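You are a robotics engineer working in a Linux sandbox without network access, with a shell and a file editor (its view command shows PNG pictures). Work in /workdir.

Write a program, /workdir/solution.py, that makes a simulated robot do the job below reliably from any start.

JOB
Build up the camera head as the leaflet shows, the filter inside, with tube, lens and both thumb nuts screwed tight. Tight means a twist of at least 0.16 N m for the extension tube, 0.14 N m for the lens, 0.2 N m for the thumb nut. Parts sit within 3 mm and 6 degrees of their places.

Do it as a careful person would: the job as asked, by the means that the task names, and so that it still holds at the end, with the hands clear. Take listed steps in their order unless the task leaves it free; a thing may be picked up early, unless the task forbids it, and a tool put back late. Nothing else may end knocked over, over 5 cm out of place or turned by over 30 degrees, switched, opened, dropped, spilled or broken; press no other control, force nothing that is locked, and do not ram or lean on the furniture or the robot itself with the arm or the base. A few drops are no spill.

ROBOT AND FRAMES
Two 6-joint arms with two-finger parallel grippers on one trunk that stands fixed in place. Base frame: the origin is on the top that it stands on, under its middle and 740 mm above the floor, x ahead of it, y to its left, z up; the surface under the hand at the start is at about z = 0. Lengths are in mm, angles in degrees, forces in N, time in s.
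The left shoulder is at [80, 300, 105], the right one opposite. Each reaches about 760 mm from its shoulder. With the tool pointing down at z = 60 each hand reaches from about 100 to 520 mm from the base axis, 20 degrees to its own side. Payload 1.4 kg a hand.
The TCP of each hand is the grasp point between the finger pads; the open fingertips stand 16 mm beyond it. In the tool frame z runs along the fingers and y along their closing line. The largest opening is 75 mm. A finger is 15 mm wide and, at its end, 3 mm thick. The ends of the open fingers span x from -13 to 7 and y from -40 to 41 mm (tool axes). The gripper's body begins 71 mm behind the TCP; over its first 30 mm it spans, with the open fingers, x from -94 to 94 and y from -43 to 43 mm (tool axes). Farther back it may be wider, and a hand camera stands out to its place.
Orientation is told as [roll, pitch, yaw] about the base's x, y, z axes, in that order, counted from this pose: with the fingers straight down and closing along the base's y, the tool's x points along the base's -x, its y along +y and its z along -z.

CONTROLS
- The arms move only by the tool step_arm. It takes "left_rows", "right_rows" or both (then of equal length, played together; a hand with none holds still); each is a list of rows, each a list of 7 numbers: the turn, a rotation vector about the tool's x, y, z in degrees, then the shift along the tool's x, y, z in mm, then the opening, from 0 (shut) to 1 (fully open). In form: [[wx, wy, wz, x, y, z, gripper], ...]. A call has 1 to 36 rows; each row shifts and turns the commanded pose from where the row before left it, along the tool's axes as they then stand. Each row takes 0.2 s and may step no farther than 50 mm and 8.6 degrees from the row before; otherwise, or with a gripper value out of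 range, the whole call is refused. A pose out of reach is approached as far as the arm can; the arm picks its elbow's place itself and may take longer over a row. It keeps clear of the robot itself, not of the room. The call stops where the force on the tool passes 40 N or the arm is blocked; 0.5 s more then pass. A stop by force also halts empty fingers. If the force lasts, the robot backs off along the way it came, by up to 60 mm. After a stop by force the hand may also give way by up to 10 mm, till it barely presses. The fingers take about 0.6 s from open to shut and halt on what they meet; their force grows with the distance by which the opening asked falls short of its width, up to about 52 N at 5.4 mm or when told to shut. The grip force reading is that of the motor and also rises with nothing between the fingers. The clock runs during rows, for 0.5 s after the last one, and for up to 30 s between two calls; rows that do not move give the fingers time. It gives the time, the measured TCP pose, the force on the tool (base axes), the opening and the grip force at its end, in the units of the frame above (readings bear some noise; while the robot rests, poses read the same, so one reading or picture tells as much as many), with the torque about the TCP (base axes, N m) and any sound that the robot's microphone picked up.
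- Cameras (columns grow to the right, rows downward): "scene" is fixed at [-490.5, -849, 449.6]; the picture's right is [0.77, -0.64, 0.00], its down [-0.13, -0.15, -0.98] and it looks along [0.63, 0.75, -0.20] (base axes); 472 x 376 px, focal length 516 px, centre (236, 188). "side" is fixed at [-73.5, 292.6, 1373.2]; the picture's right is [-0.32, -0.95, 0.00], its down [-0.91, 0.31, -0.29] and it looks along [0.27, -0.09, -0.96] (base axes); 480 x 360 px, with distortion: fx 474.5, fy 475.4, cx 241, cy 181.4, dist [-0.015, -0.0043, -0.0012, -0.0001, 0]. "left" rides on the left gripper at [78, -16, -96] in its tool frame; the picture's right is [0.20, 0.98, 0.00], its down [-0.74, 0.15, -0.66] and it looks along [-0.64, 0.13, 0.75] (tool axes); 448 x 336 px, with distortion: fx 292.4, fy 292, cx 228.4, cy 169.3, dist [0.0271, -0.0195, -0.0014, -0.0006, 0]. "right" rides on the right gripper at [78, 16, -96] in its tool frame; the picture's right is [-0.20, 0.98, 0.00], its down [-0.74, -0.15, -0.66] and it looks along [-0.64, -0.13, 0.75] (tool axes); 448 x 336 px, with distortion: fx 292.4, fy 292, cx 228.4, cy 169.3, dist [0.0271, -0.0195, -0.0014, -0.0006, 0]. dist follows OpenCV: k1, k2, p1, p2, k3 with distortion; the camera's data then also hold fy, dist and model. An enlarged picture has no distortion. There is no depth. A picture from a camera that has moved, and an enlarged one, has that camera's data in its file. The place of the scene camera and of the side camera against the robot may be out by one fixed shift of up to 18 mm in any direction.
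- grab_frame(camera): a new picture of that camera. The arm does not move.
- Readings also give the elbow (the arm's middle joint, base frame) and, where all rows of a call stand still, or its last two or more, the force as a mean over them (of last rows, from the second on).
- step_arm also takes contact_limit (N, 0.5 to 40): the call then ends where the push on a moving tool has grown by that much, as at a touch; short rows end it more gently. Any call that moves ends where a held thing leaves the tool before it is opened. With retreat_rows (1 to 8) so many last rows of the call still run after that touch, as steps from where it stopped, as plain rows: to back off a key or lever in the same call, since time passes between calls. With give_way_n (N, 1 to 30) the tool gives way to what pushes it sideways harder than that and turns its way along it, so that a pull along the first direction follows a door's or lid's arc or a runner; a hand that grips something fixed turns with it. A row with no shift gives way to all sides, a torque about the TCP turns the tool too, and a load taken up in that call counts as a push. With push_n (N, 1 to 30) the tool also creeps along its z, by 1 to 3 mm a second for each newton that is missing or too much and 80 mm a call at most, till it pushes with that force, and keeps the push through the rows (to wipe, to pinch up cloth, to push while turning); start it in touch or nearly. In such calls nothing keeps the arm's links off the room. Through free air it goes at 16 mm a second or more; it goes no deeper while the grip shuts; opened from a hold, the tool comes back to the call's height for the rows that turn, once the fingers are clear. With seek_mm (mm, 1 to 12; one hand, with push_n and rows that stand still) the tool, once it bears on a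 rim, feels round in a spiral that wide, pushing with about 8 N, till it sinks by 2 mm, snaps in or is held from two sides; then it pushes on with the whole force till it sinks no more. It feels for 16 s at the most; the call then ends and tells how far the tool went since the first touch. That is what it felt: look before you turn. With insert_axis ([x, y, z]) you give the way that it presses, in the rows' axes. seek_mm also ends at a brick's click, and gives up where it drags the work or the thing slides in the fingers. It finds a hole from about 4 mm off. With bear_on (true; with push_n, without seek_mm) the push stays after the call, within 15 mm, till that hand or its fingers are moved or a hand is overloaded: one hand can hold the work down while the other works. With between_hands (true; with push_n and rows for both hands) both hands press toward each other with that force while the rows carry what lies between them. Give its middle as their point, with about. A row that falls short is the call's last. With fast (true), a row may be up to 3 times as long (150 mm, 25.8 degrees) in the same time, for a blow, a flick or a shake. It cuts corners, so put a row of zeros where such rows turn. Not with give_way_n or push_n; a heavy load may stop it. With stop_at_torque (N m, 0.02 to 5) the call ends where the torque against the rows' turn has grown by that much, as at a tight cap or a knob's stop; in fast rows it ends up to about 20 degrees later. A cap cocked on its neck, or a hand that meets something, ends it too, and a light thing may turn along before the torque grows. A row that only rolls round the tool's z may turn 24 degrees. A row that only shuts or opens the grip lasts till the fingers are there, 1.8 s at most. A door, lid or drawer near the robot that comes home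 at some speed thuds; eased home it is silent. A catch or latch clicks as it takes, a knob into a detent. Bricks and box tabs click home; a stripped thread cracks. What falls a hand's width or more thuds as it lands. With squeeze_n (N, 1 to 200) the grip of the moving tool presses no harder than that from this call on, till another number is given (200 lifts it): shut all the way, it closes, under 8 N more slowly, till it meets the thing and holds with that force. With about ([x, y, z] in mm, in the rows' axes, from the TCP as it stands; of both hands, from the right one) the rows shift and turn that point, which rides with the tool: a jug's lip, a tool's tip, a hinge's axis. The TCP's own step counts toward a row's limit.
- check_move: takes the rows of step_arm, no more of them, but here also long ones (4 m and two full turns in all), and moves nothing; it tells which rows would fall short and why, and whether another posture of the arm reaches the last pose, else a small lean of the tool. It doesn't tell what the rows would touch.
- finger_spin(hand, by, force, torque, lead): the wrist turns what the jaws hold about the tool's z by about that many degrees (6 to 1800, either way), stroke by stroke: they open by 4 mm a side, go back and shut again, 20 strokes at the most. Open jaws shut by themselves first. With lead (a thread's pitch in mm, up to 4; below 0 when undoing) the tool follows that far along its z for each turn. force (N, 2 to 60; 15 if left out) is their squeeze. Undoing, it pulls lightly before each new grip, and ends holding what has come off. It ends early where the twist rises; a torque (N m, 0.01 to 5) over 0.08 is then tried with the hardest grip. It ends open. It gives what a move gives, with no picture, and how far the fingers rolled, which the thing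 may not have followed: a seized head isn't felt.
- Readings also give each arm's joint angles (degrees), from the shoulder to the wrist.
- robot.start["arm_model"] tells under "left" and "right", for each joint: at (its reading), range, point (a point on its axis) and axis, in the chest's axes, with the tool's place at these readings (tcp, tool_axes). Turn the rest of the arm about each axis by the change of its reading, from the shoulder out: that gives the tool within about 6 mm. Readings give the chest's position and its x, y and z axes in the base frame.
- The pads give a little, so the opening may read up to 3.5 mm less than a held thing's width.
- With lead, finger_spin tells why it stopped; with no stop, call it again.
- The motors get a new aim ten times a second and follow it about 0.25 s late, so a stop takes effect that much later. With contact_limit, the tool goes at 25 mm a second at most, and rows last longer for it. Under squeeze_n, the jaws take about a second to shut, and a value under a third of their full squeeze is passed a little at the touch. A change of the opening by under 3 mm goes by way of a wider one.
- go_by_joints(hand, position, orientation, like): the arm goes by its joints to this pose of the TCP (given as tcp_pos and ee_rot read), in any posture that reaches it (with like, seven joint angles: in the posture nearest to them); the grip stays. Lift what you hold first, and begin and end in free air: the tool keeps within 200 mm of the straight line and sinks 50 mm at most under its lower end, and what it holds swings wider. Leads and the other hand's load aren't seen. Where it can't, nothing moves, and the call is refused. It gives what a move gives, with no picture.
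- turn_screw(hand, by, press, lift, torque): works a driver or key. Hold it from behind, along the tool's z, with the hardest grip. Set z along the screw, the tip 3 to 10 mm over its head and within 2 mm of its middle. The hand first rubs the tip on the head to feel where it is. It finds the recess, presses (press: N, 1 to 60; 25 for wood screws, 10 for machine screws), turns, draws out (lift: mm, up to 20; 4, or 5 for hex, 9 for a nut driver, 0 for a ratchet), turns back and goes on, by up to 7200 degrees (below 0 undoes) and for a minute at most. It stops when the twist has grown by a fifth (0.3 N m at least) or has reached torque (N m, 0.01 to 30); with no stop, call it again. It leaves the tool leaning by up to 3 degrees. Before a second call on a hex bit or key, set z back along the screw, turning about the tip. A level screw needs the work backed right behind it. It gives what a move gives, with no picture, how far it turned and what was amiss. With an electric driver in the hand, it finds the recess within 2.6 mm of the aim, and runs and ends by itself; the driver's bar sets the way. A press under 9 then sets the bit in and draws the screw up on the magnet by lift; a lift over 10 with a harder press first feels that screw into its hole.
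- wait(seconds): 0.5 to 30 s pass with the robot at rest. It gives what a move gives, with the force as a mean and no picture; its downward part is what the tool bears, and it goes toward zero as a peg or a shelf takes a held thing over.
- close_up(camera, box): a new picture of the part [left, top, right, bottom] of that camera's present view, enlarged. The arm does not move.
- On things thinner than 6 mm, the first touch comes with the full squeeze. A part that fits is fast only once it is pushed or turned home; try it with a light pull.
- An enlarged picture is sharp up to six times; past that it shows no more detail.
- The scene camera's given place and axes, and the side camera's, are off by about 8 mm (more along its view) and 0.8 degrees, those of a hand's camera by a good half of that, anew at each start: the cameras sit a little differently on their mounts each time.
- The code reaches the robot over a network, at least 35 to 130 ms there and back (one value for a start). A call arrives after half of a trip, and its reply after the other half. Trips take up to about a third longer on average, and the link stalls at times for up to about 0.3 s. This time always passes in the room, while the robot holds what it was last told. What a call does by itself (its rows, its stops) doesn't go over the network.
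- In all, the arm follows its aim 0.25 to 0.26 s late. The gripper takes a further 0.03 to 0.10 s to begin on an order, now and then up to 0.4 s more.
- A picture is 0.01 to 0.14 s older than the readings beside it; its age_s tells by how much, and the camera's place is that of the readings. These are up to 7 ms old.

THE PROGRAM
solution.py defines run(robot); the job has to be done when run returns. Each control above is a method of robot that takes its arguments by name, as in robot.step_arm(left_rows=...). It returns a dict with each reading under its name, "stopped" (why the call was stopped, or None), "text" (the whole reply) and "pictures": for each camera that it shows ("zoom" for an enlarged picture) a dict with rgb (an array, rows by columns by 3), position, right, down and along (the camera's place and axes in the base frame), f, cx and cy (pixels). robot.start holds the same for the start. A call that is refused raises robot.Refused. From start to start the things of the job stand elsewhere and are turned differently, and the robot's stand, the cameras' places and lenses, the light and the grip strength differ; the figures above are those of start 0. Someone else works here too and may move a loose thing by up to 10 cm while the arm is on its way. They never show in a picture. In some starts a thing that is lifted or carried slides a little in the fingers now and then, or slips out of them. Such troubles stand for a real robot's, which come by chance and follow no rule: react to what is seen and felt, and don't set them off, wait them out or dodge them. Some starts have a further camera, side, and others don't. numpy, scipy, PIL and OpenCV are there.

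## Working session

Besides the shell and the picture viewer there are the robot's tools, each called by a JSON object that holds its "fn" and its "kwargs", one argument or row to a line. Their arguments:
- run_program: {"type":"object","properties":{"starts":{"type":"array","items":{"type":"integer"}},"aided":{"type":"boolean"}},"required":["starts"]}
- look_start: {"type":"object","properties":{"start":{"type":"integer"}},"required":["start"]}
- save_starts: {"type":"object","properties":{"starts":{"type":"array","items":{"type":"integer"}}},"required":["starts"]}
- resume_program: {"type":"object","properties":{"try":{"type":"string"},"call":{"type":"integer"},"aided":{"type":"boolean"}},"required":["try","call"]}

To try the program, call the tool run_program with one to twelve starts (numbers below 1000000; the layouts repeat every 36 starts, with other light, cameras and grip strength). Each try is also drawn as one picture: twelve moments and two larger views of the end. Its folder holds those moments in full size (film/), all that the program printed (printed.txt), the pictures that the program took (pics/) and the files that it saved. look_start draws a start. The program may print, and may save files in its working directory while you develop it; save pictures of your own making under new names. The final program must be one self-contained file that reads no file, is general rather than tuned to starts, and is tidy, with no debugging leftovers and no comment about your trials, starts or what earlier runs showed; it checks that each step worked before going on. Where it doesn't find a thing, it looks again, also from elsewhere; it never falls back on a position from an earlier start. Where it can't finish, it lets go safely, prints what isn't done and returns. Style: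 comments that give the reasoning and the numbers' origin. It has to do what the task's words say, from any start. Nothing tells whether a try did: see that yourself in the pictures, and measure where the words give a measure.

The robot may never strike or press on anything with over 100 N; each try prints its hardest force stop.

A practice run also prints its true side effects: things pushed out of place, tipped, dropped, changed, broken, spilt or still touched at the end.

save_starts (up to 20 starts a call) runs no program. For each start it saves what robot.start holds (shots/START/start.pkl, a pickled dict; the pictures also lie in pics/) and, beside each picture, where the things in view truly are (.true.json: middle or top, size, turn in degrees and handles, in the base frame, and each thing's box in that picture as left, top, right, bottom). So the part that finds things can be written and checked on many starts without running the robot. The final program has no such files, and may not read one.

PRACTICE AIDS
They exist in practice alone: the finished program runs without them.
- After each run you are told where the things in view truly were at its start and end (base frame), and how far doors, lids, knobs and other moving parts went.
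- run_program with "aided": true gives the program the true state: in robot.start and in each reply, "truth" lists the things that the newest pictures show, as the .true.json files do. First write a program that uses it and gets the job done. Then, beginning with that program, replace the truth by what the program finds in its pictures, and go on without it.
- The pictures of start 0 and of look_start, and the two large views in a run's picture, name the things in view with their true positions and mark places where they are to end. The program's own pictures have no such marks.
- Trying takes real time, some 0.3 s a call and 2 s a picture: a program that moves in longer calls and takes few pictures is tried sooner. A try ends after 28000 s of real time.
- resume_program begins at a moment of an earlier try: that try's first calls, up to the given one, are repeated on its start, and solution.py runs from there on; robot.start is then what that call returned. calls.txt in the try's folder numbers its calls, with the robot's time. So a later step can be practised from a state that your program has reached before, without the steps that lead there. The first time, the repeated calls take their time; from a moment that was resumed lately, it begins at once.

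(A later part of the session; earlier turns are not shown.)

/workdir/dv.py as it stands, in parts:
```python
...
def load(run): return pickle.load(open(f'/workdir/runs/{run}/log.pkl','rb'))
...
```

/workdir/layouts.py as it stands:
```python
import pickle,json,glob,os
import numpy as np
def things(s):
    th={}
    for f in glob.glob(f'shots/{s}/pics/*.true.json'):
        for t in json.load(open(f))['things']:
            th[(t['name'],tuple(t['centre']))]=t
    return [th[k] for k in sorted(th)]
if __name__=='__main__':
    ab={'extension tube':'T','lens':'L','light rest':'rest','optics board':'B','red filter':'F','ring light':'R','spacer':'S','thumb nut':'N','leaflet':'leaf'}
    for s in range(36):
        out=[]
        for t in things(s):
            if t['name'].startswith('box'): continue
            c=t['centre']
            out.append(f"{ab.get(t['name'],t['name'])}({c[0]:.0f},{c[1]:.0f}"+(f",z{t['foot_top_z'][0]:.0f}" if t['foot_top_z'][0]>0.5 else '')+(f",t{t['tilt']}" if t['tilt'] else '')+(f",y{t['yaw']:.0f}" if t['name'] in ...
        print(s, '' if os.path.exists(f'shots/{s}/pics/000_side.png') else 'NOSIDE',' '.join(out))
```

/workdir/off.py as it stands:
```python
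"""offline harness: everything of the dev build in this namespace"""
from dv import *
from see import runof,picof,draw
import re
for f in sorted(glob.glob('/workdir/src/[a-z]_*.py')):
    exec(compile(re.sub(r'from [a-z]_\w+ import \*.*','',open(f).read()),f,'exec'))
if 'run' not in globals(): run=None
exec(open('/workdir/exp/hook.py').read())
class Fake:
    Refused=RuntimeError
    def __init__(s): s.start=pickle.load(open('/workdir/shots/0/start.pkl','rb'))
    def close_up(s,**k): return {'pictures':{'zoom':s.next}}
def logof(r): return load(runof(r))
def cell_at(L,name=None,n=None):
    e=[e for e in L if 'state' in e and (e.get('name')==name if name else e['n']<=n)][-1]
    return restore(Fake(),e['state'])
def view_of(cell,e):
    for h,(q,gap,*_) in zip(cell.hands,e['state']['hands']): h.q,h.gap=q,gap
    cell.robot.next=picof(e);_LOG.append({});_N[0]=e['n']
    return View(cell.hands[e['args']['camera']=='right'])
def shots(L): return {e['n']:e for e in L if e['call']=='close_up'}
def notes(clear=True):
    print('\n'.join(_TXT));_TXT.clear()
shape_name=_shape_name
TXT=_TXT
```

```bash
cd /workdir; python3 see.py 022_start120 99 106 110 115 163 169 189 195; cp v/a.png v/b.png; python3 see.py 022_start120 99 106 110 115 163 169 189 195 -r; cat src/b_edges.py
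```

```text
from a_kin import *  #DEV
from functools import cached_property
from itertools import product
from scipy.spatial import ConvexHull


# ----------------------------------------------------------------------------
# Measuring poses in pictures: the edges of a known shape are projected and
# drawn onto the edges that the picture shows.
# ----------------------------------------------------------------------------
EDGE_BINS = 12
FAINT_EDGE, CLEAR_EDGE = 2.5, 9.0   # grey levels a pixel; grain stays under the first


class Picture:
    """An undistorted picture. Points are given in the camera's frame."""

    def __init__(self, data):
        self.rgb = np.ascontiguousarray(data["rgb"], dtype=np.uint8)
        self.f = float(data["f"])
        self.centre = np.array([data["cx"], data["cy"]]) - 0.5
        self.size = np.array(self.rgb.shape[1::-1])

    def project(self, points):
        return points[..., :2] / np.maximum(points[..., 2:], 1.0) * self.f + self.centre

    def ray(self, pixels):
        xy = (np.asarray(pixels, float) - self.centre) / self.f
        return unit(np.concatenate([xy, np.ones(xy.shape[:-1] + (1,))], axis=-1))

    def contains(self, pixels, border=3):
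        return ((pixels >= border) & (pixels <= self.size - 1 - border)).all(axis=-1)

    @cached_property
    def smooth(self):
        return cv2.GaussianBlur(self.rgb.astype(np.float32), (0, 0), 0.8)

    @cached_property
    def edge_distances(self):
        """For each direction, how far every pixel is from an edge that runs that way."""
        gx = cv2.Sobel(self.smooth, cv2.CV_32F, 1, 0)
        gy = cv2.Sobel(self.smooth, cv2.CV_32F, 0, 1)
        edges = cv2.Canny(gx.astype(np.int16), gy.astype(np.int16), 16, 32, L2gradient=True) > 0
        way = np.arctan2(2 * (gx * gy).sum(2), (gx * gx - gy * gy).sum(2)) * EDGE_BINS / (2 * np.pi)
        return np.array([cv2.distanceTransform((~(edges & (abs(wrap(way - k, EDGE_BINS)) < 1.1))).astype(np.uint8),
                                               cv2.DIST_L2, 3).clip(0, 99) for k in range(EDGE_BINS)])

    def colours(self, pixels):
        grid = pixels.reshape(len(pixels), -1, 2).astype(np.float32)
        found = cv2.remap(self.smooth, grid, None, cv2.INTER_LINEAR, borderMode=cv2.BORDER_REPLICATE)
        return found.reshape(pixels.shape[:-1] + (3,))

    def nearest_edges(self, pixels, normals, reach):
        """Along each normal: the offset of the likeliest edge, and how clear it is (0 to 1)."""
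        steps = np.arange(-np.ceil(2 * reach) - 2, np.ceil(2 * reach) + 2.1)
        line = pixels[:, None] + steps[:, None] * normals[:, None]
        along = 1.5 * (normals[:, ::-1] * [1, -1])[:, None]
        before, here, after = self.colours(line - along), self.colours(line), self.colours(line + along)
        mean = (before + here + after) / 3
        slope = np.linalg.norm(mean[:, 2:] - mean[:, :-2], axis=2) / 2
        crossing = np.linalg.norm(after - before, axis=2)[:, 2:-2] / 3
        a, b, c = slope[:, :-2], slope[:, 1:-1], slope[:, 2:]
        peak = (b >= a) & (b > c) & (b > FAINT_EDGE) & (crossing < 0.5 * b + 1)
        offset = steps[2:-2] + 0.5 * (a - c) / np.minimum(a - 2 * b + c, -1e-6) * peak
        best = np.argmax(peak * np.sqrt(np.minimum(b, 40)) * np.exp(-0.5 * (offset / reach) ** 2), axis=1)
        pick = np.arange(len(pixels)), best
        return offset[pick], peak[pick] * np.minimum(b[pick] / CLEAR_EDGE, 1)


class Shape:
    """A rigid thing with z up.

    Its body is made of rounds (x, y, bore radius, radius, z0, z1), blocks (x0, y0,
    z0, x1, y1, z1) and hulls (corner points). The edges that pictures show of it are
    circles (x, y, radius, z), sides of cylinders (x, y, radius, z0, z1) and lines.
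    """

    def __init__(self, rounds=(), blocks=(), hulls=(), circles=(), sides=(), lines=()):
        self.rounds, self.blocks = list(rounds), list(blocks)
        self.hulls = [ConvexHull(corners).equations for corners in hulls]
        self.circles, self.sides, self.lines = list(circles), list(sides), list(lines)
        rim = about(2, np.arange(0, 360, 22.5))[:, :, 0]
        self.pieces = [np.vstack([(x, y, z) + r * rim for z in (z0, z1)]) for x, y, _, r, z0, z1 in rounds]
        self.pieces += [list(product(*zip(b[:3], b[3:]))) for b in blocks] + list(hulls)
        self.corners = np.vstack(self.pieces)
        self.middle = (self.corners.min(0) + self.corners.max(0)) / 2
        self.reach = np.linalg.norm(self.corners - self.middle, axis=1).max()

    @cached_property
    def skin(self):
        """Points a few mm apart on the body's surface."""
        low, high = self.corners.min(0), self.corners.max(0)
        grid = np.array(list(product(*(np.linspace(a, b, int((b - a) / 7) + 2) for a, b in zip(low, high)))))
        return np.vstack([self.corners, grid[abs(self.distance(grid) + 1.5) < 2]])

    def edges(self, eye, step):
        """Points about step apart on the edges in sight from eye, with their directions."""
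        points, ways = [], []
        for x, y, r, z in self.circles:
            a = np.linspace(0, 2 * np.pi, max(10, int(2 * np.pi * r / step)), endpoint=False)
            points.append(np.c_[x + r * np.cos(a), y + r * np.sin(a), z + 0 * a])
            ways.append(np.c_[-np.sin(a), np.cos(a), 0 * a])
        lines = list(self.lines)
        for x, y, r, z0, z1 in self.sides:
            away = np.hypot(eye[0] - x, eye[1] - y)
            for sign in (-1, 1) if away > 1.05 * r else ():
                a = np.arctan2(eye[1] - y, eye[0] - x) + sign * np.arccos(r / away)
                lines.append([(x + r * np.cos(a), y + r * np.sin(a), z) for z in (z0, z1)])
        for a, b in np.array(lines, float):
            n = max(2, int(np.linalg.norm(np.cross(b - a, unit(eye - a))) / step))
            points.append(a + (np.arange(n)[:, None] + 0.5) / n * (b - a))
            ways.append(np.tile(unit(b - a), (n, 1)))
        points, ways = np.vstack(points), np.vstack(ways)
        seen = ~self.hides(points, eye)
        return points[seen], ways[seen]

    def hides(self, points, eye, grow=-0.25):
        """Whether the body, grown by that many mm, lies between each point and the eye."""
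        d = eye - points
        d = np.where(abs(d) < 1e-9, 1e-9, d)
        hidden = np.zeros(len(points), bool)
        if not (np.linalg.norm(np.cross(self.middle - points, unit(d)), axis=1) < self.reach + 2 * abs(grow)).any():
            return hidden
        flat = (d[:, :2] ** 2).sum(1)
        for x, y, bore, r, z0, z1 in self.rounds:
            t0, t1 = (z0 - grow - points[:, 2]) / d[:, 2], (z1 + grow - points[:, 2]) / d[:, 2]
            t0, t1 = np.maximum(np.minimum(t0, t1), 0), np.minimum(np.maximum(t0, t1), 1)
            p = points[:, :2] - (x, y)
            closest = np.clip(-(p * d[:, :2]).sum(1) / flat, t0, t1)
            r0, r1, least = (np.hypot(*(p + t[:, None] * d[:, :2]).T) for t in (t0, t1, closest))
            hidden |= (t1 > t0) & (least < r + grow) & (np.maximum(r0, r1) > bore - grow)
        for block in np.array(self.blocks, float):
            t0, t1 = (block[:3] - grow - points) / d, (block[3:] + grow - points) / d
            hidden |= np.maximum(np.minimum(t0, t1).max(1), 0) < np.minimum(np.maximum(t0, t1).min(1), 1)
        for faces in self.hulls:
            height, rate = points @ faces[:, :3].T + faces[:, 3] - grow, d @ faces[:, :3].T
            t = -height / np.where(abs(rate) < 1e-9, 1e-9, rate)
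            hidden |= np.where(rate < 0, t, 0).max(1) < np.where(rate >= 0, t, 1).min(1)
        return hidden

    def distance(self, points):
        """How far points are from the body; bores count as filled."""
        x, y, z = np.moveaxis(points, -1, 0)
        gaps = [(np.hypot(x - cx, y - cy) - r, np.maximum(z0 - z, z - z1)) for cx, cy, _, r, z0, z1 in self.rounds]
        gaps += [(np.maximum(b[0] - x, x - b[3]), np.maximum(b[1] - y, y - b[4]), np.maximum(b[2] - z, z - b[5]))
                 for b in self.blocks]
        found = [np.linalg.norm(np.maximum(g, 0), axis=0) + np.minimum(np.max(g, axis=0), 0) for g in gaps]
        return np.min(found + [(points @ faces[:, :3].T + faces[:, 3]).max(-1) for faces in self.hulls], axis=0)


def outline(shape, pose, picture, hidden=None, spacing=5.0):
    """The visible edge points of a shape at pose: in the camera's frame, as pixels, and their normals."""
    points, ways = shape.edges(inv(pose)[:3, 3], spacing * np.linalg.norm(pose[:3, 3]) / picture.f)
    points, ways = apply(pose, points), ways @ pose[:3, :3].T
    pixels = picture.project(points)
    keep = picture.contains(pixels) & (points[:, 2] > 20)
    if hidden is not None:
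        keep &= ~hidden(points)
    along = unit(picture.project(points + 0.01 * ways) - pixels)
    return points[keep], pixels[keep], (along[:, ::-1] * [1, -1])[keep]


def nudged(pose, step):
    """pose turned about its own origin by step[:3] and shifted by step[3:], both in the outer axes."""
    return frame(turn(step[:3]) @ pose[:3, :3], pose[:3, 3] + step[3:])


def difference(pose, other):
    return np.r_[turn_of(pose[:3, :3] @ other[:3, :3].T), pose[:3, 3] - other[:3, 3]]


class Fit:
    """A measured pose in a camera's frame, its information matrix, and the share of edges that matched."""

    def __init__(self, pose, information, score, count):
        self.pose, self.information, self.score, self.count = pose, information, score, count
        self.merit = (score - 0.45) * count   # how many edge points it explains beyond chance


def refine(shape, picture, pose, hidden=None, prior=None, reaches=(5, 4, 3, 2, 1.5, 1.2, 1.2)):
    """Gauss-Newton on the edge offsets. prior is (pose, information) of what was known before."""
    expected, belief = prior or (pose, np.zeros((6, 6)))
    damping = np.diag([0.02] * 3 + [0.005] * 3)
    for reach in reaches:
        points, pixels, normals = outline(shape, pose, picture, hidden)
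        if len(points) < 12:
            return Fit(pose, np.zeros((6, 6)), 0.0, len(points))
        offset, clear = picture.nearest_edges(pixels, normals, reach)
        pull = np.c_[normals, -(normals * points[:, :2]).sum(1) / points[:, 2]] * picture.f / points[:, 2:]
        J = np.c_[np.radians(np.cross(points - pose[:3, 3], pull)), pull]
        step, strayed = np.zeros(6), difference(pose, expected)
        for _ in range(4):
            weight = clear / (1 + ((offset - J @ step) / (0.8 * reach)) ** 2) ** 2
            information = J.T @ (J * weight[:, None]) / reach ** 2
            step = np.linalg.solve(information + belief + damping, J.T @ (weight * offset) / reach ** 2 - belief @ strayed)
        pose = nudged(pose, step)
    score = np.mean(np.sqrt(clear) * np.exp(-0.5 * ((offset - J @ step) / 1.3) ** 2))
    return Fit(pose, information, score, len(points))


def search(shape, picture, guesses, reach, hidden=None, prior=None, tries=4, slack=3.0):
    """Slides each guess up to reach pixels over the picture and refines the best matches."""
    near = np.exp(-0.5 * (picture.edge_distances[:, ::2, ::2] / slack) ** 2)
    near -= 0.7 * np.array([cv2.blur(layer, (21, 21)) for layer in near])   # print and clutter match anything
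    n = int(reach / 2) + 1
    near = np.pad(near, ((0, 0), (n, n + 1), (n, n + 1)))
    found = []
    for pose in guesses:
        points, pixels, normals = outline(shape, pose, picture, hidden, spacing=7.0)
        if len(points) < 10:
            continue
        bins = np.round(np.arctan2(normals[:, 1], normals[:, 0]) * EDGE_BINS / np.pi).astype(int) % EDGE_BINS
        votes = np.zeros((2 * n + 1, 2 * n + 1), np.float32)
        for k, (u, v) in zip(bins, np.round(pixels / 2).astype(int)):
            votes += near[k, v:v + 2 * n + 1, u:u + 2 * n + 1]
        middle = pixels.mean(0)
        for _ in range(2):
            _, best, _, at = cv2.minMaxLoc(votes)
            swing = turn_onto(picture.ray(middle), picture.ray(middle + 2 * (np.array(at) - n)))
            found.append((best / len(points), frame(swing) @ pose))
            cv2.circle(votes, at, 4, -1e3, -1)
    found.sort(key=lambda item: -item[0])
    fits = [refine(shape, picture, pose, hidden, prior) for _, pose in found[:tries]]
    best = max(fits, key=lambda fit: fit.score, default=Fit(guesses[0], np.zeros((6, 6)), 0.0, 0))
    while 0.25 < best.score < 0.85:   # it may have caught on some of its edges only: reach farther
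        fit = max((refine(shape, picture, best.pose, hidden, prior, (far, far, 0.7 * far, 4, 3, 2, 1.5, 1.2, 1.2))
                   for far in (6, 13)), key=lambda fit: fit.score)
        if fit.score < best.score + 0.01:
            break
        best = fit
    return best
```

View /workdir/v/b.png

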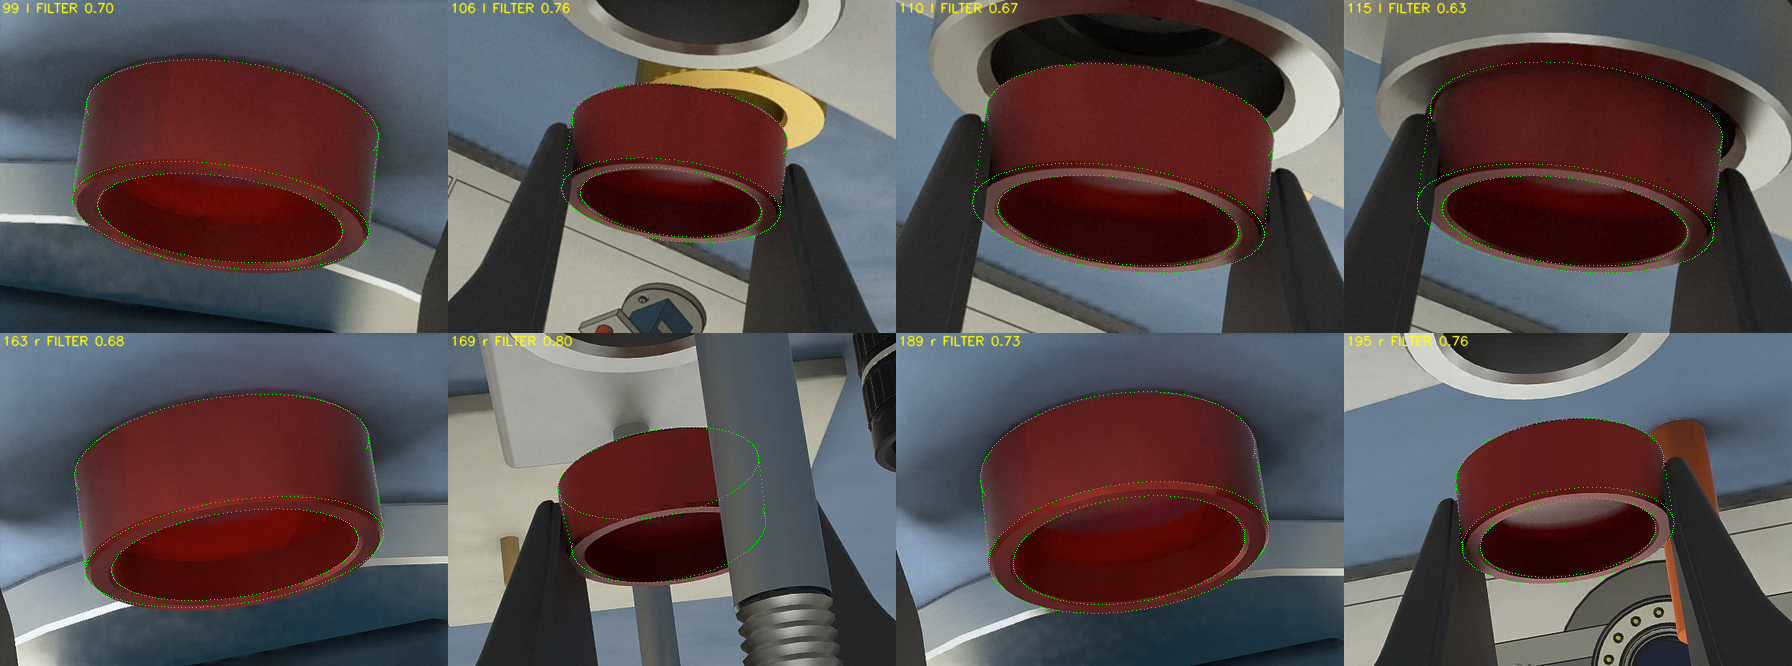

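```bash
cd /workdir; cat ins2.py; for k in filter tube lens; do echo == $k; python3 ins2.py $k runs/021* runs/022* | cut -c1-150; done
```

```text
from off import *
kind=sys.argv[1];E={'filter':7.1,'extension tube':5.4,'lens':4.5,'spacer':79.7,'ring light':23.6,'thumb nut':13.6}[kind]
vec=lambda l:np.array([float(x) for x in re.search(r'[A-Z] \[([^\]]*)\]',l)[1].split()])
for a in sys.argv[2:]:
  for d in sorted(glob.glob(f'runs/{a}*')):
    L=logof(d[5:]);N=open(d+'/notes.txt').read().splitlines()
    for e in L:
        if e.get('name')=='offered '+kind:
            cell=restore(Fake(),e['state']);h=next(h for h in cell.hands if h.load)
            X=unit(h.pose[:3,0]*(1,1,0));R=np.array([X,np.cross(UP,X),UP])@cell.base.pose[:3,:3]
            i=next(i for i,l in enumerate(N) if l.startswith(f"[{e['n']} ") and 'OFFER' in l);o=[]
            for l in N[i:]:
                if re.search('OFFER|LOWER|FELT|DOWN',l): v=R@vec(l);o.append((l.split()[2][0],v))
                if 'DOWN' in l: break
            first=next((v for k,v in o[1:] if v[2]<E+0.4),o[-1][1])
            f=lambda v:f'{v[0]:5.1f}{v[1]:5.1f}'
            print(d[-4:],h.name[0],f'lean {180-angle_between(h.pose[:3,2],UP):3.0f}','offer',f(o[0][1]),'first',f(first),f'{first[2]-E:5.1f}','down',f(o[-1][1]),'IN' if o[-1][1][2]<E-1.3 else '', 'felt' if any(k=='F' for k,v in o) else '')
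== filter
== tube
== lensTraceback (most recent call last):
  File "/workdir/ins2.py", line 2, in <module>
    kind=sys.argv[1];E={'filter':7.1,'extension tube':5.4,'lens':4.5,'spacer':79.7,'ring light':23.6,'thumb nut':13.6}[kind]
                       ~~~~~~~~~~~~~~~~~~~~~~~~~~~~~~~~~~~~~~~~~~~~~~~~~~~~~~~~~~~~~~~~~~~~~~~~~~~~~~~~~~~~~~~~~~~~~~~^^^^^^
KeyError: 'tube'
```

```bash
cd /workdir; sed -i "s/'felt' if any(k=='F' for k,v in o) else ''/'F'*sum(k=='F' for k,v in o)/" ins2.py; for k in filter "extension tube" lens; do echo == $k; python3 ins2.py "$k" 021 022 | cut -c1-150; done; grep -n -B12 "no free way" runs/022_start120/notes.txt | cut -c1-150 | tail -5
```

```text
== filter
t108 l lean   1 offer   0.0 -0.3 first  -0.4  0.8  -0.1 down   0.1  1.1 IN 
t109 r lean  20 offer   0.2  0.0 first   0.2  0.7  -2.9 down   0.2  0.5 IN 
t110 r lean   5 offer  -0.1 -0.6 first  -0.0  0.8  -0.0 down   2.4  1.7  F
t110 r lean   5 offer  -0.5 -0.5 first   0.1  1.0   0.2 down   4.2  4.8  F
t110 r lean   6 offer   0.3 -0.2 first   0.7  0.7   0.1 down   4.9  1.8  F
t110 r lean   0 offer  -0.1 -0.2 first   0.4  0.9  -1.2 down   0.7  1.0 IN 
t111 l lean   0 offer  -0.5 -0.2 first  -0.9 -0.1  -0.8 down  -0.5  0.0 IN 
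t112 l lean  14 offer   0.1 -0.3 first  -0.2 -0.6  -1.1 down  -1.5 -1.1  F
t112 l lean  14 offer   0.4 -0.0 first  -0.2 -0.5  -0.9 down  -0.6 -0.6 IN F
t113 l lean   1 offer   0.2  0.5 first   0.1 -0.3   0.1 down   0.6 -0.5 IN 
t114 l lean   0 offer  -0.1  0.5 first  -0.4  0.4  -0.6 down  -0.2  0.5 IN 
t115 r lean  14 offer   0.4  0.1 first  -0.6  0.2   0.2 down  -1.2  0.2 IN 
t116 l lean   0 offer  -0.1 -0.1 first   0.3 -0.0  -2.4 down   0.4 -0.2 IN 
t117 l lean   6 offer   0.4 -0.3 first   0.5 -0.9  -1.3 down   0.5 -0.3 IN 
t118 r lean  35 offer   0.5  0.2 first   0.6  0.1   0.3 down  -4.7  4.3  F
t118 r lean  34 offer   0.3  0.0 first  -0.1  1.6   0.2 down  -5.2  4.6  F
t118 r lean  35 offer  -0.1 -0.2 first  -0.5  0.2   0.1 down  -6.5  2.4  F
t118 r lean  35 offer   0.4 -0.4 first   0.0 -1.6  -0.6 down  -3.1 -3.9  F
t118 r lean  35 offer   0.1 -0.3 first  -0.2 -1.5  -1.0 down  -4.6 -5.1  F
t118 r lean  36 offer  -0.5 -0.4 first  -0.5  0.1  -1.4 down  -1.6 -0.2 IN 
t119 l lean   4 offer   0.4  0.5 first  -0.0  0.2  -1.6 down   0.2  0.4 IN 
t120 l lean  34 offer   0.6  0.2 first   0.6  0.8  -0.2 down   2.1  1.2  
t120 l lean  35 offer  -0.3 -0.1 first  -0.6  0.5  -1.1 down   0.3  0.6  
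t120 l lean  34 offer   0.3  0.2 first  -0.1  0.4  -1.5 down   1.4  1.1  
t120 l lean  36 offer   0.3  0.3 first  -0.1 -0.3  -0.4 down  -3.0 -2.8  FFFFFFFFFFFFFF
t120 l lean  36 offer   0.3  0.1 first  -0.1 -0.9  -1.0 down   2.0 -1.8  FFFFFFFFFFFFFF
t120 l lean  36 offer   0.5 -0.2 first   0.5 -0.2  -0.3 down  -2.6 -2.8  FFFFFFFFFFFFFF
t120 l lean   5 offer  -0.3 -0.3 first  -0.2 -0.1  -1.4 down   0.2 -0.5 IN 
t121 l lean   0 offer  -0.3 -0.5 first  -0.6 -0.6  -2.4 down  -0.4 -0.6 IN 
t122 l lean  15 offer   0.1 -0.2 first  -0.4 -0.1  -1.1 down  -0.4 -0.1 IN 
t124 l lean   1 offer   0.1 -0.5 first   0.2 -0.7  -0.1 down  -0.2  0.5 IN 
t125 l lean   1 offer   0.0  0.2 first  -0.1 -0.3  -1.5 down   0.2 -0.3 IN 
t126 l lean  19 offer  -0.1 -0.2 first   0.0 -0.3  -0.0 down  -0.8 -0.4 IN 
t127 l lean   0 offer   0.4 -0.2 first   0.2  0.5  -0.9 down   0.4  0.4 IN 
t129 r lean  34 offer  -0.3  0.5 first  -0.8 -0.0  -0.2 down  -1.3 -0.3 IN 
t130 l lean  15 offer   0.4 -0.3 first  -0.9 -0.4  -0.9 down  -0.5 -0.6 IN 
t131 l lean   1 offer   0.4  0.2 first  -0.5  1.6  -0.8 down   0.5  0.3 IN FF
== extension tube
t108 l lean   5 offer   0.4 -0.1 first   0.1  0.0  -2.3 down  -0.2 -0.0 IN 
t109 r lean  30 offer   0.2  0.1 first   0.1  0.2  -2.1 down   0.1 -0.0 IN 
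t110 r lean  10 offer   0.5 -0.3 first  -0.2  0.2  -4.0 down  -0.2  0.3 IN 
t111 l lean  10 offer  -0.2 -0.3 first  -0.6 -0.2  -3.1 down  -0.7 -0.2 IN 
t112 r lean   0 offer  -0.5 -0.1 first  -0.9  0.2  -1.8 down  -0.7  0.5 IN 
t113 l lean  25 offer  -0.2 -0.6 first  -0.3 -0.5  -1.3 down  -0.1 -0.3 IN 
t115 l lean  14 offer  -0.2 -0.6 first  -0.0 -0.2  -2.3 down  -0.4 -0.1 IN 
t116 l lean   1 offer  -0.0 -0.2 first  -0.5 -0.3  -3.7 down  -0.3 -0.0 IN 
t117 r lean  15 offer   0.4 -0.2 first   0.3  0.3  -1.6 down  -0.1  0.5 IN 
t118 l lean  15 offer   0.6 -0.1 first   0.7  0.0  -2.1 down  -0.3 -0.2 IN 
t119 l lean   1 offer  -0.1 -0.4 first  -0.3  0.2  -2.6 down  -0.2  0.1 IN 
t120 l lean  10 offer  -0.2  0.3 first  -1.0 -0.2  -3.9 down  -0.3 -0.0 IN 
t121 l lean  10 offer   0.2  0.2 first   0.0  0.4  -3.2 down  -0.1  0.4 IN 
t122 l lean  14 offer   0.3  0.2 first  -0.2 -0.4  -3.6 down  -0.6 -0.3 IN 
t124 l lean  25 offer   0.2  0.3 first   0.0 -0.1  -3.2 down  -0.0 -0.1 IN 
t125 l lean   0 offer   0.2  0.2 first  -0.1  0.0  -2.3 down   0.1 -0.3 IN 
t126 r lean  10 offer  -0.4 -0.4 first  -0.6  0.0  -3.0 down   0.1  0.2 IN 
t127 l lean   0 offer  -0.3  0.5 first  -0.8  0.3  -1.6 down  -0.4  0.1 IN 
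t129 r lean   1 offer  -0.6  0.3 first  -1.0 -0.1  -1.4 down  -0.1 -0.3 IN 
t130 r lean  10 offer  -0.3 -0.3 first  -0.2 -0.1  -4.3 down  -0.3  0.2 IN 
t131 l lean   5 offer  -0.4  0.3 first  -2.0 -0.8  -0.1 down  -0.2 -0.0 IN 
== lens
t108 l lean  10 offer   0.0  0.6 first   0.4  0.1  -2.2 down   0.4  0.0 IN 
t109 r lean  11 offer  -0.1  0.0 first   0.2  0.3  -1.1 down   0.6  0.4 IN 
t110 l lean  20 offer   0.0  0.6 first   0.9  0.2  -2.2 down   0.6  0.3 IN 
t111 r lean  20 offer   0.2 -0.1 first   0.2 -0.7  -1.9 down   0.0 -0.5 IN 
t112 r lean   5 offer   0.2  0.3 first   0.2  0.5  -2.4 down  -0.1  0.6 IN 
t113 l lean  10 offer   0.1  0.4 first   0.3  0.0  -2.4 down   0.2  0.0 IN 
t115 r lean  15 offer   0.1  0.2 first  -0.3  0.0  -2.1 down   0.0  0.5 IN 
t116 l lean  11 offer   0.1 -0.3 first   0.3 -0.5  -1.8 down   0.2 -0.4 IN 
t117 l lean  30 offer   0.1 -0.2 first   0.5 -0.1  -2.6 down   0.4 -0.3 IN 
t118 r lean  10 offer  -0.2 -0.2 first  -1.3  0.6  -1.2 down   0.3  0.6 IN 
t119 l lean  59 offer   0.3 -0.0 first   0.1  0.0  -2.1 down   0.6  0.6 IN 
t120 l lean  10 offer  -0.0  0.3 first   0.2  0.5  -2.8 down   0.3  0.7 IN 
t121 l lean  11 offer   0.5  0.0 first   0.8  0.3  -2.5 down   0.6  0.4 IN 
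t122 l lean  20 offer   0.5  0.2 first   0.7  0.7  -1.1 down   0.1  0.2 IN 
t124 l lean  81 offer  -0.4  0.1 first  -0.3 -0.2  -1.9 down  -0.5 -0.9 IN 
t125 l lean   0 offer  -0.1 -0.6 first   0.3 -0.1  -1.1 down   0.5 -0.3 IN 
t126 l lean  20 offer   0.1 -0.4 first  -0.6 -0.2  -2.4 down   0.4 -0.4 IN 
t127 l lean   5 offer   0.2  0.0 first   0.9 -0.2  -1.9 down   0.5 -0.4 IN 
t129 r lean   9 offer  -0.0 -0.0 first  -0.5  0.3  -1.1 down  -0.2  0.6 IN 
t130 r lean   9 offer  -0.0  0.0 first   0.3 -0.0  -1.8 down   0.2 -0.2 IN 
t131 l lean  15 offer   0.1  0.2 first   0.3  0.6  -2.2 down   0.1  0.8 IN 
757-[677 1238s]       settle [0.08 1.06 0.38] 0.74
758-[678 1239s]       settle [-2.33 -0.08  0.27] 0.88
759-[679 1241s]       settle [-0.26  0.93 -1.88] 0.25
760-[680 1242s]       settle [-0.51  1.1  -0.15] 0.49
761:[683 1247s] TROUBLE the right arm has no free way
```

```bash
cd /workdir; grep -l "bases.pkl" *.py; for f in $(grep -l "bases.pkl" *.py | tail -2); do echo == $f; cat $f; done; python3 -c "
import pickle;b=pickle.load(open('bases.pkl','rb'));print(type(b),len(b));print(b[0])"; python3 -c "
from layouts import *
for t in things(7): print(t)" | cut -c1-330 | head -13
```

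```text
t6.py
== t6.py
from cal_base import *
from layouts import things
d=np.array([66.57, 21.36, 46.0, 41.98, 55.0, 2.89, 123.0, 1.8, 125.19, 17.53, 56.42, 12.63, 55.49, 41.18, 0.55, 112.89, 17.5])*56/55
for i in (2,3,6,8,10,12,14,15): d[i]+=3.2
print(d)
sh=base(d);out={};ims=[]
for s in range(36):
    p=pickle.load(open(f'shots/{s}/start.pkl','rb'))['pictures']['side'];pic=Picture(p)
    C=frame(np.array([p['right'],p['down'],p['along']]).T,p['position'])
    G=[inv(C)@frame(turn([0,0,a]),[350,y,0]) for a in range(0,180,5) for y in (-100,50,200,350)]
    f=search(sh,pic,G,55,tries=10,slack=1.5,prior=None)
    B=C@f.pose; c=apply(B,[0,0,50]); c=C[:3,3]+(c-C[:3,3])*(50-C[2,3])/(c[2]-C[2,3])
    yaw=heading(B[:3,0])%180;out[s]=(c[0],c[1],yaw)
    st=[c[:2]+k*56*np.array([np.cos(np.radians(yaw)),np.sin(np.radians(yaw))]) for k in (1,0,-1)]
    print(s,round(f.score,2),c[:2].round(),round(yaw),'L',[round(np.hypot(*(x-FOOT['left'][:2]))) for x in st],'R',[round(np.hypot(*(x-FOOT['right'][:2]))) for x in st])
    u=pic.project(apply(inv(C),c)).astype(int); ims.append(np.pad(pic.rgb,((50,50),(50,50),(0,0)))[u[1]+10:u[1]+90,u[0]+10:u[0]+90])
show(ims,cols=12,scale=1.6)
pickle.dump(out,open('bases.pkl','wb'))
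<class 'dict'> 36
(np.float64(373.5133496185434), np.float64(112.64122353699423), np.float64(90.30654202179248))
{'name': 'box of nitrile gloves', 'centre': [690.0, 480.0, 33.0], 'size': [215.0, 122.0, 66.0], 'yaw': -86.0, 'tilt': 0, 'foot_top_z': [0.0, 66.0], 'box': [226, 266, 293, 338]}
{'name': 'extension tube', 'centre': [210.0, 115.0, 9.0], 'size': [43.0, 43.0, 17.0], 'yaw': 78.0, 'tilt': 0, 'foot_top_z': [0.0, 17.0]}
{'name': 'leaflet', 'centre': [629.0, -162.0, 133.0], 'size': [420.0, 193.0, 265.0], 'yaw': -102.0, 'tilt': 0, 'foot_top_z': [0.0, 265.0]}
{'name': 'lens', 'centre': [254.0, -108.0, 19.0], 'size': [32.0, 33.0, 37.0], 'yaw': -144.0, 'tilt': 0, 'foot_top_z': [0.0, 37.0]}
{'name': 'light rest', 'centre': [393.0, -250.0, 6.0], 'size': [96.0, 44.0, 12.0], 'yaw': -106.0, 'tilt': 0, 'foot_top_z': [0.0, 12.0]}
{'name': 'optics board', 'centre': [417.0, 207.0, 11.0], 'size': [170.0, 120.0, 22.0], 'yaw': -100.0, 'tilt': 0, 'foot_top_z': [0.0, 22.0], 'box': [-1, -1, 242, 167]}
{'name': 'red filter', 'centre': [423.0, 39.0, 5.0], 'size': [24.0, 24.0, 9.0], 'yaw': 172.0, 'tilt': 0, 'foot_top_z': [0.0, 9.0]}
{'name': 'ring light', 'centre': [374.0, -187.0, 15.0], 'size': [134.0, 57.0, 16.0], 'yaw': -143.0, 'tilt': 15, 'foot_top_z': [-1.0, 32.0]}
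{'name': 'spacer', 'centre': [342.0, 312.0, 7.0], 'size': [14.0, 15.0, 56.0], 'yaw': 71.0, 'tilt': 90, 'foot_top_z': [-2.0, 17.0], 'box': [237, 0, 280, 37]}
{'name': 'spacer', 'centre': [450.0, -90.0, 28.0], 'size': [14.0, 15.0, 56.0], 'yaw': 97.0, 'tilt': 0, 'foot_top_z': [0.0, 56.0]}
{'name': 'thumb nut', 'centre': [246.0, -27.0, 8.0], 'size': [25.0, 25.0, 15.0], 'yaw': -138.0, 'tilt': 0, 'foot_top_z': [0.0, 15.0]}
{'name': 'thumb nut', 'centre': [253.0, -404.0, 8.0], 'size': [25.0, 25.0, 15.0], 'yaw': -133.0, 'tilt': 0, 'foot_top_z': [0.0, 15.0]}
```

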